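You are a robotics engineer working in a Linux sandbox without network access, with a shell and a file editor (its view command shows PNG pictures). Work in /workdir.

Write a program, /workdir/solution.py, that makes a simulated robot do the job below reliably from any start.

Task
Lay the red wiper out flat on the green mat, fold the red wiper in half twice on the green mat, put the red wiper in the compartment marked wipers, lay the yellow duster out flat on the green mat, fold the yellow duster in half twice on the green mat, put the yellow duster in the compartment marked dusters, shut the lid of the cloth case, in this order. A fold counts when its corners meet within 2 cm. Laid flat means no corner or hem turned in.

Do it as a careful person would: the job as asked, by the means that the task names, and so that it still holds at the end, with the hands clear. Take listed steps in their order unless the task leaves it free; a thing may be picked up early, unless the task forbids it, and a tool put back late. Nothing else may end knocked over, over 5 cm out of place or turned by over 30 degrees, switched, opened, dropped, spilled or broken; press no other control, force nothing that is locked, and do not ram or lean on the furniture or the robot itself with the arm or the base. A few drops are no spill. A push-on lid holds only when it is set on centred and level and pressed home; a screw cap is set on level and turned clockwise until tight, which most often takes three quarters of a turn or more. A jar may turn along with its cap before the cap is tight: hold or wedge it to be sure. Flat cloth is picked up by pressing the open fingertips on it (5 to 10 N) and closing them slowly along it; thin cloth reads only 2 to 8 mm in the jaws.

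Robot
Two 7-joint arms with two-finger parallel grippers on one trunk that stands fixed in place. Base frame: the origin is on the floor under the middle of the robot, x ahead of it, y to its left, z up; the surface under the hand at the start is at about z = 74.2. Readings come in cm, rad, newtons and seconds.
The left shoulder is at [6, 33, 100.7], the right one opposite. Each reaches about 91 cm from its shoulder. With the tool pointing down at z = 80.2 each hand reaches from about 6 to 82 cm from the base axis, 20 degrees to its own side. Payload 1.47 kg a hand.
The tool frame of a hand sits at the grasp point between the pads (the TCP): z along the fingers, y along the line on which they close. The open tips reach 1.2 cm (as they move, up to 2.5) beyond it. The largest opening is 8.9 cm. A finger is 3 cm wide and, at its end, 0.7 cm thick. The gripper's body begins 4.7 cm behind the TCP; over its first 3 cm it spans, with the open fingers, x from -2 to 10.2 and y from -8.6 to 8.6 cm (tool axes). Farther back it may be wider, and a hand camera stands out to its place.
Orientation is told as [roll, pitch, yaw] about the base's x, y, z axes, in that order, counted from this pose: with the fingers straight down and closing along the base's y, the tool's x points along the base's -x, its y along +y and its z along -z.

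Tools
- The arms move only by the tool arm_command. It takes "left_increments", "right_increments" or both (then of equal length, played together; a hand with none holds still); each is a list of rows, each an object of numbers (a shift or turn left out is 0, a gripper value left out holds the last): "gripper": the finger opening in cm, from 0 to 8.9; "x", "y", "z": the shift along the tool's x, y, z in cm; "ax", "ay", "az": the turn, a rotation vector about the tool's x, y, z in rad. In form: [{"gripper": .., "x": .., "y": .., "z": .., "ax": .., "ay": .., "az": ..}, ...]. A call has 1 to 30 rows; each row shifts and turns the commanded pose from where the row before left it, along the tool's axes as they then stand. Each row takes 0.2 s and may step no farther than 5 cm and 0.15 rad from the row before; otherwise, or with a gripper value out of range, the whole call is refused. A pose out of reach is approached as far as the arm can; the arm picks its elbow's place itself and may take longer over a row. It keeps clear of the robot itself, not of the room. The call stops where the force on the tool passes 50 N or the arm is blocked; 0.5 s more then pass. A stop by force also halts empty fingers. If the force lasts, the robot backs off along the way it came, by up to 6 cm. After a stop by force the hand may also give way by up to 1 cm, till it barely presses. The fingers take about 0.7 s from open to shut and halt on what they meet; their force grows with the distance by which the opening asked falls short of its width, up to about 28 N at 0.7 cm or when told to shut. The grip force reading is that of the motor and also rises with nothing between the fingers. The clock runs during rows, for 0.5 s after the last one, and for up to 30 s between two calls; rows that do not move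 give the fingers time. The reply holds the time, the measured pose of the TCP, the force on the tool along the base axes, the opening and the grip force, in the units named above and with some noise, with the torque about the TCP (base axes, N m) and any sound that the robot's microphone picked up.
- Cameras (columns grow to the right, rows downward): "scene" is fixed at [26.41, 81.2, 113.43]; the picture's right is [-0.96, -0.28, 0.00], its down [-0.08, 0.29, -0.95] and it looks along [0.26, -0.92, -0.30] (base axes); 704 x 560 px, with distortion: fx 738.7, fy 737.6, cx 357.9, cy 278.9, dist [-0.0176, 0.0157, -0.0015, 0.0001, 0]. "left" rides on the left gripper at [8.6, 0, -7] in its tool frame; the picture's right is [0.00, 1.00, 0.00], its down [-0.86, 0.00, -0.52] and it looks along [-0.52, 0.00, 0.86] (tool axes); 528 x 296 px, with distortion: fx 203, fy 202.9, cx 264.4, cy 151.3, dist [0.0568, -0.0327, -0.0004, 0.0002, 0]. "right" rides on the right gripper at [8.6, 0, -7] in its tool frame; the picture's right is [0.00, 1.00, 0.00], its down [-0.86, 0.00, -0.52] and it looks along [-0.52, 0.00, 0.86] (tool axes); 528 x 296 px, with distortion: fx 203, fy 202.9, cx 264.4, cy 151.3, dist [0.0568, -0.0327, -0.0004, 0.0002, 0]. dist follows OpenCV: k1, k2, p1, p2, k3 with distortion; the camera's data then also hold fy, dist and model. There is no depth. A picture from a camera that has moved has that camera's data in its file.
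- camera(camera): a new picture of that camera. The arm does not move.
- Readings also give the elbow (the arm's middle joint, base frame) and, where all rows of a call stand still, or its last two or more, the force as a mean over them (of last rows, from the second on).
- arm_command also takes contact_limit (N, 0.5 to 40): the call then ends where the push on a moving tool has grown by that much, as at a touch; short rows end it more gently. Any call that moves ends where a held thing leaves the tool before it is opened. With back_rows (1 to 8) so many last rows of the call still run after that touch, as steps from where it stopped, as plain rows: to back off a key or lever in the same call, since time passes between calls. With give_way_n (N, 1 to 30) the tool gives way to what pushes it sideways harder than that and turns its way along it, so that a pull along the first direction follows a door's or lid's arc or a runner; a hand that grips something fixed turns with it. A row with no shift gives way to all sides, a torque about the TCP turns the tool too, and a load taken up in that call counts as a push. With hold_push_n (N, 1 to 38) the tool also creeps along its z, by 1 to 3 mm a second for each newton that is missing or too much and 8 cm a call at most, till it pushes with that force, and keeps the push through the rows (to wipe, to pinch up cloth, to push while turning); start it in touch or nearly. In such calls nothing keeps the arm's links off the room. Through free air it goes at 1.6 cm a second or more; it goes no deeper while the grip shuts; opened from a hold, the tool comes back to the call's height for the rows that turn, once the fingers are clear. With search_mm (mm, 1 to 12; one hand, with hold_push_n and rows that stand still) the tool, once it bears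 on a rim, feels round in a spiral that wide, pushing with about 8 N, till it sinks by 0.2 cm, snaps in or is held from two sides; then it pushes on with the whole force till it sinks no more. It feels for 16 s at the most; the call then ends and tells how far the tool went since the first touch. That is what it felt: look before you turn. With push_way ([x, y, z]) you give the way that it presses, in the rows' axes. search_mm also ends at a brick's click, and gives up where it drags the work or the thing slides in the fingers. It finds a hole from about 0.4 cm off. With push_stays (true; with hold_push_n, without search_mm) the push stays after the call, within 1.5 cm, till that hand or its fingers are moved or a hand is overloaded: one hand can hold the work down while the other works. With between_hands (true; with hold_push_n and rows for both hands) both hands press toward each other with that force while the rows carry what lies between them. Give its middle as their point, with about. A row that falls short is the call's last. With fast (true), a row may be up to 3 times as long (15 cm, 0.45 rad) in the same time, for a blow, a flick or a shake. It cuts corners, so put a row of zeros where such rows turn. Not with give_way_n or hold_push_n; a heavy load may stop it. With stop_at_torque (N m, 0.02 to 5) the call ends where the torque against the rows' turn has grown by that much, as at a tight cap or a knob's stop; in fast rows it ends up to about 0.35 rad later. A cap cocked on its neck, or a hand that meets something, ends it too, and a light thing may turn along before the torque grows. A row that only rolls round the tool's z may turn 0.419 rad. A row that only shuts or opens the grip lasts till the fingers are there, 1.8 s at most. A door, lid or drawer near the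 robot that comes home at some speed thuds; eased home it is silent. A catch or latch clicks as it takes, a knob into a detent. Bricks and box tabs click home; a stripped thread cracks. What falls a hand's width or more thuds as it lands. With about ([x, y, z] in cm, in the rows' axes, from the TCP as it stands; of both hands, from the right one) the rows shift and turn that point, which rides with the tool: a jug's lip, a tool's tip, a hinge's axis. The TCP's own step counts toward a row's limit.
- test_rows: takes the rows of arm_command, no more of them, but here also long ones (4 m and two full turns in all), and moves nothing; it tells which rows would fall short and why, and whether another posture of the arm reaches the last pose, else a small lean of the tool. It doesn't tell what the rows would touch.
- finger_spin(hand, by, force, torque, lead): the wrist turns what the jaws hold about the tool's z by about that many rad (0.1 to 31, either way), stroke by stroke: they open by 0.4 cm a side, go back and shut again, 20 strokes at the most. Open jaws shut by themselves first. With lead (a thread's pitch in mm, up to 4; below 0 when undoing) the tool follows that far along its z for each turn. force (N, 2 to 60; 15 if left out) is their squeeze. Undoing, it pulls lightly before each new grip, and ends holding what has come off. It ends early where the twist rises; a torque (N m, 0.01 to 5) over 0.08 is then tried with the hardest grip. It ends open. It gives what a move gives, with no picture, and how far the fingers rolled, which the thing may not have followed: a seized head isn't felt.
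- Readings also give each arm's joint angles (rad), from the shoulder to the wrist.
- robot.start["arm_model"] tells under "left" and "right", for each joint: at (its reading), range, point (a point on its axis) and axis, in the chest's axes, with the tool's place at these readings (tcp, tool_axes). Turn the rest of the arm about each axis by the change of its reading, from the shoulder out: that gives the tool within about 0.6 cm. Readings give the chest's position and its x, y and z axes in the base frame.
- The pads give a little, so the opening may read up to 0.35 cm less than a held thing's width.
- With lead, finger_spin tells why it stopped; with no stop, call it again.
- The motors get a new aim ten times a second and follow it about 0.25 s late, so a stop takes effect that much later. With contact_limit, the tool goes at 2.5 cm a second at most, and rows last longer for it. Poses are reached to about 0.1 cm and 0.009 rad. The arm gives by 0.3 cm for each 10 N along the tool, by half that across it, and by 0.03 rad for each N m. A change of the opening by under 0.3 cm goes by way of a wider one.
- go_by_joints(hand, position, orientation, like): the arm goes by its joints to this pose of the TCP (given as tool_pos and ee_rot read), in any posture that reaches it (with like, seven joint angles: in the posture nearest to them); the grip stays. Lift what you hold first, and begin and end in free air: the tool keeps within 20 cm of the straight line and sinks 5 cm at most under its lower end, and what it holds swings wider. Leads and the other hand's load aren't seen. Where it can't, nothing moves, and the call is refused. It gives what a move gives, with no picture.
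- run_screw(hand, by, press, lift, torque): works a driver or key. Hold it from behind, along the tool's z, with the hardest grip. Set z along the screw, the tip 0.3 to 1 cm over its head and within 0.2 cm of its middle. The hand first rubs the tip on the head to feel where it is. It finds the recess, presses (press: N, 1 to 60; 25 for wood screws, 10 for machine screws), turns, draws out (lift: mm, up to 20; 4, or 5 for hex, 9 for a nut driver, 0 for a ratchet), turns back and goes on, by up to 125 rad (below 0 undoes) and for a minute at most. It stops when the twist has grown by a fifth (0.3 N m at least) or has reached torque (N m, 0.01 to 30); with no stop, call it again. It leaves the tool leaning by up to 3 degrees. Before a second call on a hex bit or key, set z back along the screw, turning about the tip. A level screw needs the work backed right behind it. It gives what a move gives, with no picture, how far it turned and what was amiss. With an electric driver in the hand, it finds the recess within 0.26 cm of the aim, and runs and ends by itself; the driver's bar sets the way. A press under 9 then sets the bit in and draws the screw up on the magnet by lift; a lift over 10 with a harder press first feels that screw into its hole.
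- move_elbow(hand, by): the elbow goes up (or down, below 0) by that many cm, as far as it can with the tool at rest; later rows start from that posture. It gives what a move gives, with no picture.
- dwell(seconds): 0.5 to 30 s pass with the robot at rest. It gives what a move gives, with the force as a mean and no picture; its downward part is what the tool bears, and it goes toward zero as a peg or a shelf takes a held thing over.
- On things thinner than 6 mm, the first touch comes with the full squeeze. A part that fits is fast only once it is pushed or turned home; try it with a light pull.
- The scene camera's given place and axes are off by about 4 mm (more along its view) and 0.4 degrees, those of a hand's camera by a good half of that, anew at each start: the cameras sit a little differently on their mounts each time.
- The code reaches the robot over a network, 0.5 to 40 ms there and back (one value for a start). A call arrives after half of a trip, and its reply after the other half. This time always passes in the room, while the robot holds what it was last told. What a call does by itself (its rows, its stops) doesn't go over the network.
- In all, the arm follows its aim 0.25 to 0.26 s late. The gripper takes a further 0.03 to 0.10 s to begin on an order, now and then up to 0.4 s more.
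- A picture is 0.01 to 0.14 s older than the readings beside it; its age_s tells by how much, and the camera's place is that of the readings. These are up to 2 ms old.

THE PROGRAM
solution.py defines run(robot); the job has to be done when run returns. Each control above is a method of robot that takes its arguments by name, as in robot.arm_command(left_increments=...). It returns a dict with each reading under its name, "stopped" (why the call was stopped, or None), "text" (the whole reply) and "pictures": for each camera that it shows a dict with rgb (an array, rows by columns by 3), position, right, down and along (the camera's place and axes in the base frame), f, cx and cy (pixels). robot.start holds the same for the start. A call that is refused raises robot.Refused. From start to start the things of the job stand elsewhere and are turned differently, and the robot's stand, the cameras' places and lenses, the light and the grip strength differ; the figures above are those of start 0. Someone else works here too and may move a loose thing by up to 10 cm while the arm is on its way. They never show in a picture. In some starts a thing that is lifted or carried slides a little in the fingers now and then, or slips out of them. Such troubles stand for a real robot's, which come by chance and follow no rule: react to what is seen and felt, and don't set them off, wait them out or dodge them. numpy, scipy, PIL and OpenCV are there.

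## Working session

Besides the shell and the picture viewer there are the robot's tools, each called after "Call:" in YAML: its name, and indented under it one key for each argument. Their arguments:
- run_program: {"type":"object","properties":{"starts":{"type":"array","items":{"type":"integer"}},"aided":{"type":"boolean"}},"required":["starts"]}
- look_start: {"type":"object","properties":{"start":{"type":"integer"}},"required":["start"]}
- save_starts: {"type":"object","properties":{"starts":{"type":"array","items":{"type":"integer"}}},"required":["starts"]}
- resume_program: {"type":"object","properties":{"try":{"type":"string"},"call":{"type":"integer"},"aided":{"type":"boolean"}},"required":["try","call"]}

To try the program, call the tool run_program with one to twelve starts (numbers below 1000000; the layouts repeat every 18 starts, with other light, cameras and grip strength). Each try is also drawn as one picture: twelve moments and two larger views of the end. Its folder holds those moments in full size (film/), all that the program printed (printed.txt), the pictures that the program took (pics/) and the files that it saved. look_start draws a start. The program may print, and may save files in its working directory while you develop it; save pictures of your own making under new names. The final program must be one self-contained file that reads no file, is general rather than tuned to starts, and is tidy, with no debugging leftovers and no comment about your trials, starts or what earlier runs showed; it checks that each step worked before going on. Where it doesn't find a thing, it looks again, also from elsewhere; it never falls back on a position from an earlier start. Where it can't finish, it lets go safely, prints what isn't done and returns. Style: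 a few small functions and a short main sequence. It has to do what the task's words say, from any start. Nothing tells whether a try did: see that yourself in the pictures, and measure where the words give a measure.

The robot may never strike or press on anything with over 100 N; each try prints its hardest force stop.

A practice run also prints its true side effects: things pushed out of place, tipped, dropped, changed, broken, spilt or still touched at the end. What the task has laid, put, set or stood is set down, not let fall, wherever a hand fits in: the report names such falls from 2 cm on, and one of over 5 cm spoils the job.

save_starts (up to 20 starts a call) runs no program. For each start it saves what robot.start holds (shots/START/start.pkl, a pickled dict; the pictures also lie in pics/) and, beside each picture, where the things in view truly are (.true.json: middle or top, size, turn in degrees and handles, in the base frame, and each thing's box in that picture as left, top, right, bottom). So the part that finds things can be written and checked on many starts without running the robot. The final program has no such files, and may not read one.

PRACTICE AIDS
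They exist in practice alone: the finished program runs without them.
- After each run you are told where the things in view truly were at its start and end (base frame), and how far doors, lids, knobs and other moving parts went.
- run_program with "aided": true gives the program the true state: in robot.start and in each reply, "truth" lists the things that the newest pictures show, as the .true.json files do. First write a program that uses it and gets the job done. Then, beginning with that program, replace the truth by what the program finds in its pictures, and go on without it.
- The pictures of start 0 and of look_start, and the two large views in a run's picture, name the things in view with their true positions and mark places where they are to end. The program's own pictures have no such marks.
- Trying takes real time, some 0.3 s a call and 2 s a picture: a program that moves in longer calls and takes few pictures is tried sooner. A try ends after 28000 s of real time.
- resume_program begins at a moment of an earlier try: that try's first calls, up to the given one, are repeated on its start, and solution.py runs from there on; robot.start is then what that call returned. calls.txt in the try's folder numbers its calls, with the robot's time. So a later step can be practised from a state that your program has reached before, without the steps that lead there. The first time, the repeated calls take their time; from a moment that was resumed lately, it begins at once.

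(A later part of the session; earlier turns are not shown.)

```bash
        self.middle = from_cells(np.argwhere(self.cover).mean(0))

    def corners(self, widest=2.65):
        """The places where the outline juts out."""
        k = int(4.0 / self.STEP)
        before, after = np.roll(self.edge, k, 0) - self.edge, np.roll(self.edge, -k, 0) - self.edge
        sense = np.sign(cross(self.edge, np.roll(self.edge, -1, 0)).sum())
        angle = np.arctan2(sense * cross(after, before), (after * before).sum(1)) % (2 * np.pi)
        sharpest = (angle == minimum_filter1d(angle, k + 1, mode="wrap")) & (angle < widest)
        return [Corner(self.edge[i], way(bearing(after[i]) + sense * angle[i] / 2), angle[i]) for i in np.flatnonzero(sharpest)]

    def inward(self, a, b):
        """The direction into the cloth, square to the line from a to b."""
        return leftward(unit(b - a)) * np.sign(cross(b - a, self.middle - a))

    def straying(self, a, b):
        """How far the cloth stands out beyond the line from a to b, plus how far its edge falls short of it."""
        out = (a - self.edge) @ self.inward(a, b)
        slot = np.int32(((self.edge - a) @ unit(b - a)) // 2)
        short = [-out[slot == s].max() for s in range(int(np.linalg.norm(b - a) // 2)) if (slot == s).any()]
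        return out.max() + np.mean(np.maximum(short, 0))

    def frame(self):
        """Where the corners would be if the middle parts of the four sides ran on straight."""
        box, lines = np.array(cv2.boxPoints(cv2.minAreaRect(np.float32(self.edge))), float), []
        for a, b in zip(box, np.roll(box, -1, 0)):
            share, off = (self.edge - a) @ (b - a) / ((b - a) @ (b - a)), np.abs(cross(unit(b - a), self.edge - a))
            near = self.edge[(abs(share - 0.5) < 0.3) & (off < 4)]
            fit = cv2.fitLine(np.float32(near if len(near) > 5 else [a, b]), cv2.DIST_HUBER, 0, 0.01, 0.01).ravel()
            lines.append((fit[2:], fit[:2]))
        return np.array([p + u * cross(q - p, v) / cross(u, v) for (p, u), (q, v) in zip(lines, np.roll(lines, 1, 0))], float)

    def ends(self, direction):
        """The frame's corners: the two that lie toward a direction, then the other two; the left one first."""
        frame = self.frame()
        frame = frame[np.argsort(-frame @ direction)]
        return np.array([pair[np.argsort(-cross(direction, pair))] for pair in (frame[:2], frame[2:])])

    def size(self, direction):
        """The distances between the middles of opposite sides, along a direction and across it."""
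        ends = self.ends(direction)
        return np.array([np.linalg.norm(np.diff(ends.mean(axis), axis=0)) for axis in (1, 0)])

    def flaw(self):
        """By how much the worst side is too short, or the worst corner or hem is turned in."""
        frame = self.frame()
        sides = np.roll(frame, -1, 0) - frame
        points = frame + np.linspace(0, 1, 12)[:, None, None] * sides
        missing = np.linalg.norm(points[..., None, :] - self.edge, axis=-1).min(-1)
        return max(np.abs(SIDE - np.linalg.norm(sides, axis=1)).max(), missing.max())

    def overhang(self, mat):
        return np.abs(self.edge - mat).max() - MAT_HALF

    def covers(self, points):
        return self.cover[tuple(np.moveaxis(np.int32(np.clip(to_cells(points) + 0.5, 0, np.array(MAP_SHAPE) - 1)), -1, 0))]

    def seat(self, tip, inward, opening):
        """The spot nearest to a tip where both open fingertips, closing inward, stand on the cloth."""
        turn = np.array([inward, leftward(inward)])
        spots = tip + np.stack(np.meshgrid(np.arange(0, 8, 0.2), np.arange(-5, 5, 0.2)), -1).reshape(-1, 2) @ turn
        sole = np.array([[opening / 2 + out, side] for out in (0.3, 0.9) for side in np.linspace(-1.5, 1.5, 7)])
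        shares = [self.covers(spots[:, None] + sign * sole @ turn).mean(1) for sign in (1, -1)]
        return spots[np.argmin(np.linalg.norm(spots - tip, axis=1) + 50 * np.maximum(0.8 - np.minimum(*shares), 0))]


def find_cloth(rig, colour, spot, distance, height=LOW, z=TABLE + 0.3):
    """A cloth's whole outline; it is sought at a spot first, then all over the table."""
    for place, away in [(spot, distance)] + [(p, 54) for p in LOOKOUTS]:
        cloth = Outline(rig.look_down(place, away, height), colour, z)
        if cloth.found and not cloth.whole:
            cloth = Outline(rig.look_down(cloth.middle + [3, 0], min(away + 12, 56), CLEAR), colour, z)
        if cloth.found:
            return cloth
        height = CLEAR
    raise Trouble(f"the {colour} cloth is not to be seen")


def find_edge(view, colour, spot, out, length, z=TABLE + 0.2):
    """The cloth's edge that passes a spot and faces outward, measured in a close picture."""
    s, t = np.arange(-7, 5, 0.05)[:, None], np.arange(-length / 2 - 4, length / 2 + 4, 0.1)
    points = level(spot + s[..., None] * out + t[:, None] * leftward(out), z)
    cover, clear = view.sample(view.colour[colour], points) > 0.5, view.sample(view.clear, points) > 0.5
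    border = cover[:-6] & ~cover[1:-5] & ~cover[6:] & clear[6:]
    front = np.where(border, s[:-6], -np.inf).max(0)
    known = np.isfinite(front) & (np.abs(t) < length / 2 - 2)
    if known.sum() > 4 * length:
        slope, offset = theilslopes(front[known], t[known], method="joint")[:2]
        band = np.abs(offset + slope * t - 1.7 - s) < 1
        inside = t[(cover & band).sum(0) > 20]
        if len(inside) and abs(np.ptp(inside) - length) < 2.5 and abs(inside[0] + inside[-1]) < 5:
            middle = (inside[0] + inside[-1]) / 2
            bulge = (front - offset - slope * t)[known][np.argsort(np.abs(t[known] - middle))[:50]]
            return Edge(spot + (offset + slope * middle + np.median(bulge)) * out + middle * leftward(out),
                        unit(leftward(out) + slope * out), np.ptp(inside))
    raise Trouble("the cloth's edge is not where it was seen")


def bared_width(view, edge):
    """How much of the lower layer shows at the middle of an edge; the upper hem draws a dark line on it."""
    depth, t = np.arange(0, 4.2, 0.05), np.arange(-3, 3, 0.1)
    points = level(edge.middle + depth[:, None, None] * leftward(edge.along) + t[:, None] * edge.along, TABLE + 0.3)
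    dip = gaussian_filter(np.log(view.sample(view.rgb[..., 0], points) + 1), (3, 3), order=(2, 0)) * 9
    dip[(depth < 0.7) | (depth > 3.6)] = 0
    lined = dip.max(0) > 0.008
    return np.percentile(depth[dip.argmax(0)][lined], 35) if lined.mean() > 0.5 else 0.0


# ---------------------------------------------------------------- cloth: handling

PINCH_Z = TABLE + TIP + 0.3
PINCH = 4.0   # the opening from which cloth is pinched


def clearance(left, right):
    """The gap between the two arms with their hands and cameras, seen from above."""
    share = np.linspace(0, 1, 25)[:, None]
    parts = []
    for hand, p in zip(HANDS, (left, right)):
        arm = SHOULDER[hand][:2] + share * (p[:2] - SHOULDER[hand][:2])
        body = p[:2] + np.array([[-9, 0], [-5, 0], [0, 5], [0, -5]]) @ [way(p[3]), leftward(way(p[3]))]
        parts.append((np.vstack([arm, body]), np.r_[np.full(len(arm), 6.0), np.full(len(body), 3.5)]))
    (a, ra), (b, rb) = parts
    return (np.linalg.norm(a[:, None] - b, axis=-1) - ra[:, None] - rb).min()


def grasps_at(hand, xy, inward):
    """The grasps in which a hand can pinch at a spot with its jaws along a direction, the easier one first."""
    grasps = [Grasp(aim(hand, xy, PINCH_Z, bearing(inward) + side * np.pi / 2), side) for side in (1, -1)]
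    return sorted((g for g in grasps if abs(twist(hand, g.pose)) < 2.7 and 22 < stretch(hand, g.pose) < 65.5),
                  key=lambda g: abs(twist(hand, g.pose)))


def best_pair(lefts, rights):
    """The cost of the most comfortable pair of grasps for the two hands, and that pair."""
    pairs = [(max(0, 6 - gap) ** 2 / 8 + 0.15 * (abs(twist("left", a.pose)) + abs(twist("right", b.pose))), {"left": a, "right": b})
             for a in lefts for b in rights for gap in [clearance(a.pose, b.pose)] if gap > 1.5 and a.pose[1] > b.pose[1] - 12]
    return cheapest(pairs)


def cheapest(options):
    return min(options, key=lambda option: option[0], default=(np.inf, None))


def hover(rig, poses, opening, above=3.5, height=LOW):
    rig.travel({h: shifted(p, z=above) for h, p in poses.items()}, height, grip=opening)


def descend(rig, poses):
    """Brings hovering hands straight over their poses, then down to them."""
    rig.move({h: [shifted(p, z=min(1.5, rig.where(h)[2] - p[2])), p] for h, p in poses.items()}, 10)


def stroke(rig, grasps, first, last, force):
    """Opens or shuts the fingers slowly while they press on the cloth."""
    widths = np.linspace(first, last, int(abs(last - first) / 0.4) + 1)
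    rig.command({h: [{}, {}] + [{"gripper": float(b), "y": float(g.side * (b - a) / 2), "z": float(tips(a) - tips(b))}
                                for a, b in zip(widths, widths[1:])] for h, g in grasps.items()}, hold_push_n=force)


def slide(rig, poses, shift, force=5.0):
    """Presses the fingertips on the cloth and draws its top layer along."""
    descend(rig, poses)
    steps = int(np.linalg.norm(shift) / 0.5) + 1
    rig.command({h: [{}] * 3 + [row_between(p, shifted(p, shift / steps))] * steps + [{}] for h, p in poses.items()}, hold_push_n=force)


def check_hold(rig, hands):
    if not all(map(rig.holds, hands)):
        raise Trouble("a hand has no cloth")


def pinch(rig, grasps, opening=PINCH, force=7.0):
    """Pinches up the cloth under hovering hands."""
    descend(rig, {h: g.pose for h, g in grasps.items()})
    stroke(rig, grasps, opening, 0, force)
    rig.rise(grasps, 2.5, 5, grip=0)
    check_hold(rig, grasps)


def pick(rig, grasps, opening=PINCH):
    hover(rig, {h: g.pose for h, g in grasps.items()}, opening, 6)
    pinch(rig, grasps, opening)


class Pair:
    """Both hands, moved as one with the cloth between them. Its angle is square to the line through the hands."""

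    def __init__(self, rig):
        self.rig = rig
        self.poses = {h: rig.where(h) for h in HANDS}
        gap = (self.poses["left"] - self.poses["right"])[:2]
        self.centre, self.span = self.poses["right"][:2] + gap / 2, np.linalg.norm(gap)
        self.angle = wrapped(bearing(gap) - np.pi / 2)

    def paths(self, stages, angle, span=None):
        """The hands' poses for stages (centre, height of the fingertips), at an angle or at a list of angles."""
        paths = {h: [] for h in HANDS}
        for (centre, height), angle in zip(stages, np.broadcast_to(angle, len(stages))):
            turn = np.array([way(angle - self.angle), leftward(way(angle - self.angle))])
            for hand, p in self.poses.items():
                xy = centre + (p[:2] - self.centre) @ turn * (span or self.span) / self.span
                paths[hand].append(pose(xy, TABLE + TIP + height, p[3] + angle - self.angle, p[4:] @ turn))
        return paths

    def carry(self, stages, angle, speed, span=None, **options):
        self.rig.move(self.paths(stages, angle, span), speed, grip=0, **options)
        check_hold(self.rig, HANDS)

    def bring(self, goal, angle, heights, speed):
        """Lifts the cloth to the first height, and turns it on its way to a goal, which it reaches at the second."""
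        shares = np.array([0, 0.33, 0.67, 1])
        self.carry([(self.centre + (goal - self.centre) * s, np.interp(s, [0, 0.5], heights)) for s in shares],
                   self.angle + (angle - self.angle) * shares, speed)

    def lay(self, goal, angle, sense, track, speed=9.0):
        """Lays the hanging halves down, trailing, along a track of (distance past the goal, height); lets go and tips the fold over."""
        stages = [(goal + sense * past * way(angle), height) for past, height in track]
        self.carry(stages[:-1], angle, speed)
        self.rig.grip(HANDS, 2.0)
        self.rig.move(self.paths([stages[-1], (stages[-1][0], 11)], angle), 7)


# ---------------------------------------------------------------- laying out

def work_spot(mat, slack):
    """The place nearest to both arms among those within a slack of the mat's middle."""
    return np.clip([50.0, -2.0], mat - slack, mat + slack)


def open_up(rig, mat, colour, cloth, last_hold):
    """Draws the heap out over the mat by a tip, and takes a second hold at the widest point of its side."""
    corners = sorted(cloth.corners(), key=lambda c: 6 * abs(c.angle - np.pi / 2) - np.linalg.norm(c.point - last_hold))
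    grasps = [g for c in corners for g in grasps_at("left", cloth.seat(c.point, c.inward, 4.8), c.inward)
              if g.pose[0] + max(9, -12 * np.cos(g.pose[3])) < mat[0] + 33]
    if not grasps:
        raise Trouble("the cloth is out of the left hand's reach")
    first, direction = grasps[0], way(0.7)
    end = np.minimum(mat + [17, 15], [65, 14])
    pick(rig, {"left": first}, 4.8)
    last_hold[:] = end
    heading = bearing(direction) + np.pi / 2
    track = [pose(end - 38 * s * direction, TABLE + TIP + 1.5 + 38.5 * s, heading) for s in (1, 0.75, 0.5, 0.25, 0)]
    rig.move({"left": [shifted(rig.where("left"), z=22)] + track}, 20, grip=0)
    check_hold(rig, ["left"])
    rig.travel({"right": aim("right", end - 20 * direction - [1.7, 4], TABLE + 36.5, np.pi, (0.35, 0))}, grip=8.9)
    kite, options = Outline(rig.look("right"), colour, TABLE + 0.3), []
    for corner in kite.corners(widest=2.8) if kite.found else []:
        apart, inward = np.linalg.norm(corner.point - end), kite.inward(corner.point, end)
        cost, pair = best_pair([Grasp(rig.where("left"), first.side)], grasps_at("right", kite.seat(corner.point, inward, PINCH), inward))
        if apart > 19 and pair:
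            cost += abs(apart - 25) / 4 + 2 * abs(corner.angle - np.pi / 2) - abs(cross(direction, corner.point - end)) / 3
            options.append((cost, pair))
    if not options:
        raise Trouble("the cloth offers no second hold")
    pair = cheapest(options)[1]
    pick(rig, {"right": pair["right"]})
    return pair


def trailing_side(cloth, sense, holds):
    """Grasps at the ends of the stretch of outline that looks most like a whole side and was laid down first."""
    corners, options = cloth.corners(), []
    rear = min(sense * c.point[0] for c in corners)
    for a in corners:
        for b in corners:
            apart, behind = np.linalg.norm(a.point - b.point), sense * a.point[0] - rear
            if 18 < apart < 1.2 * SIDE and behind <= min(sense * b.point[0] - rear, 6):
                inward = cloth.inward(a.point, b.point)
                spots = [cloth.seat(c.point, inward, PINCH) for c in (a, b)]
                cost, pair = cheapest([best_pair(grasps_at("left", p, inward), grasps_at("right", q, inward)) for p, q in (spots, spots[::-1])])
                cost += (abs(apart - SIDE) + behind) / 4 + cloth.straying(a.point, b.point) / 2
                cost += 1.5 * abs(a.angle - np.pi / 2) + abs(b.angle - np.pi / 2) + any(np.linalg.norm(b.point - p) < 8 for p in holds)
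                options.append((cost, pair))
    return cheapest(options)[1]


def lay_out(rig, grasps, centre, sense):
    """Lifts the cloth by both hands, pulls it taut and lays it down, drawing it along x; tells where the hands let go."""
    pair, ahead = Pair(rig), np.array([sense, 0.0])
    start = centre - 15.7 * ahead
    pair.bring(start, 0.0, (14, 34), 20)
    pair.carry([(start, 34)], 0.0, 2.5, max(pair.span, SIDE + 3), contact_limit=2.5)
    track = [(start + past * ahead, height) for past, height in ((2, 27), (12, 18), (22, 9), (31, 0.7))]
    pair.carry(track, 0.0, 20, Pair(rig).span - 0.6)
    holds = [rig.where(h)[:2] for h in HANDS]
    stroke(rig, grasps, 0.2, PINCH + 2, 4.0)
    rig.rise(HANDS, 8)
    return holds


def unroll(rig, cloth, sense):
    """Slides the cloth back by its trailing corners, which unrolls what is turned under at its other end."""
    corners = cloth.ends(np.array([-sense, 0.0]))[0][::-sense]
    across = unit(corners[0] - corners[1])
    back = sense * leftward(across)
    poses = {h: aim(h, corner - 2.0 * back - side * 2.5 * across, PINCH_Z, bearing(-side * across))
             for h, corner, side in zip(HANDS, corners, (1, -1))}
    hover(rig, poses, 0.3, 5)
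    slide(rig, poses, 6.5 * back, 6.0)
    rig.rise(HANDS, 6, 10, grip=2.0)


def lay_flat(rig, mat, colour, spot):
    """Works the cloth till it is seen to lie flat on the mat. The array `spot` follows its place."""
    centre, sense, holds, lays, flaw, last_hold = work_spot(mat, 3.5), 1, [], 0, np.inf, None
    for _ in range(20):
        try:
            cloth = find_cloth(rig, colour, spot, 44 if lays else 52)
            spot[:], before, flaw = cloth.middle, flaw, cloth.flaw()
            if flaw < 1.0 and cloth.overhang(mat) < 0:
                return
            room = MAT_HALF + (sense * (cloth.edge - mat)[:, 0]).min()
            if lays and cloth.area > 700 and room > 3 and 1.0 <= flaw < before - 0.7:
                unroll(rig, cloth, sense)
                spot[0] -= 4 * sense
                continue
            grasps = trailing_side(cloth, sense, holds) if lays and (lays < 5 or cloth.area > 700) else None
            if grasps:
                pick(rig, grasps)
                left, right = (g.pose[:2] for g in grasps.values())
                sense = -1 if cross(left - right, cloth.middle - right) < 0 else 1
            else:
                last_hold = cloth.middle if last_hold is None else last_hold
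                lays, sense, spot[:] = 0, 1, centre
                grasps = open_up(rig, mat, colour, cloth, last_hold)
            holds = lay_out(rig, grasps, centre, sense)
            lays, flaw, spot[:] = lays + 1, np.inf, centre + [4 * sense, 0]
        except Trouble as trouble:
            print(f"laying out the {colour} cloth: {trouble}; going on")
            rig.retreat()
    raise Trouble(f"the {colour} cloth does not come to lie flat")


# ---------------------------------------------------------------- folding and stowing

LEAD = 0.55                    # the half that lands on top gains twice this much, so it is taken that much shorter
STRIP = np.radians(60)         # the way the first fold faces, at which both arms have room for the second
FOLD_TRACK = [(-8.5, 12), (-2.5, 7), (3.5, 2), (5.5, 0.8), (8.5, 1.5)]
STOW_TRACK = [(-7, 14), (-6.3, 11), (-1.3, 7), (3.2, 3), (5.2, 1.5), (7, 2.3)]


def fold_down(rig, goal, angle, sense):
    pair = Pair(rig)
    pair.bring(goal - sense * 10.5 * way(angle), angle, (16.5, 16.5), 10)
    pair.lay(goal, angle, sense, FOLD_TRACK)


def fold_first(rig, mat, colour, spot):
    """Folds the flat cloth into a strip."""
    cloth = find_cloth(rig, colour, spot, 44)
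    if cloth.flaw() > 1.6:
        raise Spoilt("it no longer lies flat")
    middles = dict(zip(HANDS, cloth.ends(np.array([0.0, 1.0])).mean(1)))
    across = unit(middles["left"] - middles["right"])
    outs = {"left": across, "right": -across}

    def poses():
        return {h: aim(h, middles[h] - 2.0 * outs[h] + LEAD * leftward(across), PINCH_Z, bearing(across)) for h in HANDS}

    spot[:] = cloth.middle
    hover(rig, poses(), PINCH)
    middles = {h: find_edge(rig.look_closely(h), colour, middles[h], outs[h], SIDE).middle for h in HANDS}
    pinch(rig, {h: Grasp(p, 0) for h, p in poses().items()})
    spot[:] = work_spot(mat, np.array([3.0, 5.0]))
    fold_down(rig, spot, STRIP, 1)


def bare_hem(rig, colour, spot, inward):
    """Slides the strip's upper layer back till a fingertip fits on the lower hem; gives that edge and the width bared."""
    hold = aim("right", spot + 3.5 * inward, PINCH_Z, bearing(inward))
    hover(rig, {"right": hold}, PINCH + 0.4)
    for _ in range(5):
        view = rig.look_closely("right")
        edge = find_edge(view, colour, spot, -inward, SIDE)
        bared = bared_width(view, edge)
        if 1.55 < bared < 2.5:
            return edge, bared
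        press = pose(edge.middle + (bared + 2.0) * inward, PINCH_Z + 0.1, hold[3])
        slide(rig, {"right": press}, (1.9 - bared + 0.5 * np.sign(1.9 - bared)) * inward)
        rig.move({"right": [shifted(rig.where("right"), z=1.5), shifted(hold, z=3.5)]}, 8)
    raise Spoilt("its lower hem cannot be bared")


def fold_second(rig, mat, colour, spot, sense):
    """Folds the strip into a packet whose new fold faces along x, in the given sense.

    On the mat a pinch takes the top layer alone. So the open edge is pinched up by its bared lower hem,
    the upper layer is slid home over the ridge that this leaves, and the ridge is then taken with both layers.
    """
    strip = find_cloth(rig, colour, spot, 38)
    width, length = strip.size(way(STRIP))
    if not (SIDE / 2 - 0.9 < width < SIDE / 2 + 1.0 and abs(length - SIDE) < 1.3):
        raise Spoilt("its first fold is off")
    spot[:] = strip.middle
    fold, hem = strip.ends(way(STRIP)).mean(1)
    inward = unit(fold - hem)
    lead = sense * LEAD * leftward(inward)
    edge, bared = bare_hem(rig, colour, hem, inward)

    def on_hem(depth, z=0.1):
        return aim("right", edge.middle + lead + depth * inward, PINCH_Z + z, bearing(inward))

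    def on_fold(middle):
        return aim("left", middle + lead - 0.6 * inward, PINCH_Z + 0.1, bearing(-inward))

    rig.move({"right": [on_hem(bared - 1.9, 3.5)]})
    hover(rig, {"left": on_fold(fold)}, PINCH + 0.4)
    poses = {"left": on_fold(find_edge(rig.look_closely("left"), colour, fold, inward, SIDE, TABLE + 0.4).middle),
             "right": on_hem(bared - 1.9)}
    descend(rig, poses)
    stroke(rig, {h: Grasp(p, 0) for h, p in poses.items()}, PINCH + 0.4, 0, 8.0)
    check_hold(rig, HANDS)
    rig.move({"right": [on_hem(bared - 1.9, 0.3)]}, 5)
    rig.grip(["right"], PINCH)
    rig.move({"right": [on_hem(bared - 1.9, 0.9), on_hem(bared - 0.1, 0.9)]}, 5)
    slide(rig, {"right": on_hem(bared - 0.1, 0.2)}, -(bared + 0.2) * inward)
    rig.move({"right": [on_hem(-0.2, 0.9), on_hem(1.2, 0.9), on_hem(1.2, 0.6)]}, 5)
    rig.grip(HANDS, 0)
    rig.move({h: [shifted(rig.where(h), z=TABLE + 5.2 - rig.where(h)[2])] for h in HANDS}, 5, grip=0)
    check_hold(rig, HANDS)
    spot[:] = np.clip([47.5, 10.0], mat - 11.5, mat + 11.5)
    fold_down(rig, spot - [sense, 0], 0.0, sense)


def find_packet(rig, colour, spot, height=LOW, z=TABLE + 0.6):
    """The twice folded cloth's outline, if its layers cover one another."""
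    packet = find_cloth(rig, colour, spot, 26 if height == LOW else 34, height, z)
    spot[:] = packet.middle
    if np.abs(packet.size(np.array([1.0, 0.0])) - SIDE / 2).max() > 1.6 or packet.area < 190:
        raise Spoilt("its corners do not meet")
    return packet


def stow(rig, mat, colour, spot, sense, case):
    """Fetches the case, with the cloth's compartment next to the packet, and lays the packet in."""
    packet = find_packet(rig, colour, spot, CLEAR if case[1] > mat[1] - 40 else LOW)
    move_case(rig, mat, case, np.array([max(mat[0] - 13.5, 45), packet.edge[:, 1].min() - 22.5, np.pi * (sense > 0)]))
    middles = dict(zip(HANDS, find_packet(rig, colour, spot, CLEAR).ends(np.array([0.0, 1.0])).mean(1)))
    across = unit(middles["left"] - middles["right"])
    ahead = -sense * leftward(across)

    def grasps(left, right):
        across = unit(left - right)
        ahead = -sense * leftward(across)
        return {h: Grasp(aim(h, (left + right) / 2 - 0.85 * ahead + side * 6.4 * across, PINCH_Z + 0.5, bearing(-side * across),
                             -0.1 * ahead - side * 0.07 * across), sense * side) for h, side in zip(HANDS, (1, -1))}

    rough = grasps(*(middles[h] + SIDE / 4 * ahead for h in HANDS))
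    hover(rig, {h: g.pose for h, g in rough.items()}, 3.8, 4, CLEAR)
    edges = [find_edge(rig.look_closely(h), colour, middles[h], side * across, SIDE / 2, TABLE + 0.5) for h, side in zip(HANDS, (1, -1))]
    pinch(rig, grasps(*(e.middle + e.along * np.sign(e.along @ ahead) * e.length / 2 for e in edges)), 3.8, 8.0)
    pair, angle = Pair(rig), wrapped(2 * case[2]) / 2
    spot[:] = on_case(case, [0, -sense * CASE_HALF[1] / 2, 0])[:2]
    pair.carry([(pair.centre - back * ahead, height) for back, height in ((2, 8), (6, 14), (8, 20))], pair.angle, 10)
    pair.carry([(spot - sense * 5 * way(angle), 20)], angle, 10)
    pair.lay(spot, angle, sense, STOW_TRACK, 7)
    target = spot.copy()
    if np.abs(find_packet(rig, colour, spot, CLEAR, TABLE + 1.0).edge - target).max() > CASE_HALF[0] + 0.5:
        raise Spoilt("it does not lie within its compartment")


# ---------------------------------------------------------------- the job

def put_away(rig, mat, case, colour, sense):
    """Lays a cloth out, folds it twice and stows it; begins anew if it loses its shape on the way."""
    spot = mat + [0.0, 38.0]
    for _ in range(4):
        try:
            persist(rig, move_case, mat, case, np.array([*(mat - [2, 47]), -np.pi / 2]))
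            lay_flat(rig, mat, colour, spot)
            persist(rig, fold_first, mat, colour, spot)
            persist(rig, fold_second, mat, colour, spot, sense)
            persist(rig, stow, mat, colour, spot, sense, case)
            return
        except Spoilt as spoilt:
            print(f"the {colour} cloth: {spoilt}; laying it out anew")
            rig.retreat()
    raise Trouble(f"the {colour} cloth keeps losing its shape")


def run(robot):
    rig = Rig(robot)
    undone = ["fold and stow the red wiper", "fold and stow the yellow duster", "put the case back and shut its lid"]
    try:
        mat, home = persist(rig, survey)
        case = home.copy()
        for colour, sense in (("red", 1), ("yellow", -1)):
            put_away(rig, mat, case, colour, sense)
            undone.pop(0)
        persist(rig, move_case, mat, case, home - [*(1.5 * outward("right", home)), 0])
        persist(rig, shut_lid, case)
        print("Done: both cloths are folded and in the shut case.")
    except (Trouble, robot.Refused) as trouble:
        print(f"Giving up, as {trouble}. Not done: {'; '.join(undone)}.")
    rig.retreat()
E
cat > src/spy.py <<'E'


# ================================================================ development hooks
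import os, time, glob, builtins, traceback
START = int(os.getcwd().split('start')[-1].split('_')[0]) if 'start' in os.getcwd() else -1
def _r(x):
    if isinstance(x, (np.ndarray, float, np.floating)): return np.round(x, 2).tolist()
    if isinstance(x, (tuple, list)): return [_r(y) for y in x]
    if isinstance(x, Outline): return f'area={x.area:.0f} whole={x.whole} mid={_r(x.middle)} size={_r(x.size(np.array([1., .3])))} flaw={x.flaw():.2f}'
    if isinstance(x, dict): return {k: _r(v) for k, v in x.items()}
    return x
def log(*a):
    with open('log.txt', 'a') as f: builtins.print(*[_r(x) for x in a], file=f)
def print(*a):
    log('PRINT', *a)
    if a[0].startswith(('Done', 'Giving')): builtins.print(a[0][:150])
class Spy:
    def __init__(self, robot):
        self.r = robot; self.start = robot.start; self.Refused = robot.Refused; self.n = 0; self.t0 = time.time(); self.truth = {}
    def __getattr__(self, name):
        def call(**kw):
            r = getattr(self.r, name)(**kw); self.n += 1
            for t in r.get('truth') or []: self.truth[t['name']] = t
            if name == 'camera':
                log(f'#{self.n} pic', max(glob.glob('pics/*.png'), key=lambda f: int(f[5:].split('_')[0])), *([] if kw['camera'] == 'scene' else [Rig.where(RIG, kw['camera']), RIG.opening(kw['camera'])]))
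            elif 'time_s' in r:
                hs = [h for h in HANDS if h + '_increments' in kw or kw.get('hand') == h] or HANDS
                log(f"#{self.n} t={r['time_s']} real={time.time()-self.t0:.0f}", *[f"{h[0]}:{r[h+'_tool_pos']} f={r[h+'_ft_force']} w={r[h+'_gripper_width']} j7={r[h+'_joint angles'][6]}" for h in hs], str(r['stopped'] or '')[:110], *[l for l in r['text'].split('\n') if 'sound' in l or 'short' in l or 'heard' in l])
            return r
        return call
def _wrap(name, enter):
    f = globals()[name]
    def g(*a, **k):
        if enter: log('>>', name)
        out = f(*a, **k)
        if not enter: log('==', name, out)
        return out
    g.__name__ = name; globals()[name] = g
for _n in 'find_cloth find_edge bared_width fit_case find_mat is_shut'.split(): _wrap(_n, False)
for _n in 'carry_case open_up lay_out unroll lay_flat fold_first fold_second fold_down stow shut_lid put_away'.split(): _wrap(_n, True)
_init = Rig.__init__
def _rig_init(self, robot):
    global RIG
    RIG = self; _init(self, Spy(robot))
Rig.__init__ = _rig_init
_true = View.true_up
def _true_up(self, p, opening):
    before = np.array(self.camera['position']); _true(self, p, opening); log('== true_up', (self.camera['position'] - before) @ axes(p))
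View.true_up = _true_up
_run = run
def run(robot):
    try: (experiment if 'experiment' in globals() else _run)(robot)
    except Exception:
        log('CRASH', traceback.format_exc()); builtins.print(traceback.format_exc()[-300:])
E
cat > src/b.sh <<'E'
#!/bin/bash
# b.sh final | b.sh [extra files]
cd /workdir
if [ "$1" = final ]; then cat src/a_core.py src/b_case.py src/c_cloth.py > solution.py; else cat src/a_core.py src/b_case.py src/c_cloth.py src/spy.py "$@" > solution.py; fi
python3 -c "import ast;ast.parse(open('solution.py').read())"
E
chmod +x src/b.sh; src/b.sh final; wc -l solution.py
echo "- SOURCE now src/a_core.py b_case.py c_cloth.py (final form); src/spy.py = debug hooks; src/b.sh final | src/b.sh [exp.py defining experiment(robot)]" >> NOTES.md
cat > dev/t5.py <<'E'
import sys,re
sys.path.insert(0,'/workdir'); exec(open('dev/load.py').read())
from solution import *
import solution as S
def tool(v):
    c=v.camera; ty=c['right']; tx=unit(-0.86*c['down']-0.52*c['along']); tz=np.cross(tx,ty)
    tcp=c['position']-8.6*tx+7*tz
    return pose(tcp,tcp[2],bearing(-tx[:2]))
for f,op,L in [('019_start9/pics/150_right',4.01,1),('019_start9/pics/151_left',3.95,1),('020_start9/pics/150_right',4.01,1),('020_start9/pics/151_left',3.95,1),('021_start9/pics/158_right',4.38,1),('021_start9/pics/167_right',3.95,.87),('021_start9/pics/173_right',3.95,.87),('020_start9/pics/181_right',3.8,.5),('020_start9/pics/182_left',3.8,.5)]:
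    v=View(load('runs/'+f+'.png')); p=tool(v); b=v.camera['position'].copy(); v.true_up(p,op)
    out=-way(p[3]); spot=p[:2].copy()
    if L==.5: spot=spot+[6.4,1.1]
    try:
        e=find_edge(v,'yellow',spot,out,SIDE*L); r=((e.middle-p[:2])@out,(e.middle-p[:2])@leftward(out),e.length,bared_width(v,e))
    except Trouble as t: r=[0]
    print(f,np.round((v.camera['position']-b)@axes(p),2),np.round(r,2))
E
python3 dev/t5.py
```

```text
1016 solution.py
019_start9/pics/150_right [0.21 0.11 0.13] [ 0.26  0.15 28.6   1.65]
019_start9/pics/151_left [0.12 0.2  0.07] [ 0.65 -0.55 32.    1.2 ]
020_start9/pics/150_right [0.21 0.1  0.13] [ 0.24  0.3  28.9   1.3 ]
020_start9/pics/151_left [0.12 0.21 0.07] [ 0.65 -0.3  31.7   1.48]
021_start9/pics/158_right [0.14 0.12 0.08] [ 0.25  0.2  28.9   1.7 ]
021_start9/pics/167_right [0.07 0.13 0.04] [ 2.15  0.08 26.    1.3 ]
021_start9/pics/173_right [0.19 0.14 0.11] [ 1.6   0.08 26.    0.7 ]
020_start9/pics/181_right [0. 0. 0.] [ 1.79  6.37 14.8   2.  ]
020_start9/pics/182_left [ 0.14 -0.03  0.1 ] [0]
```

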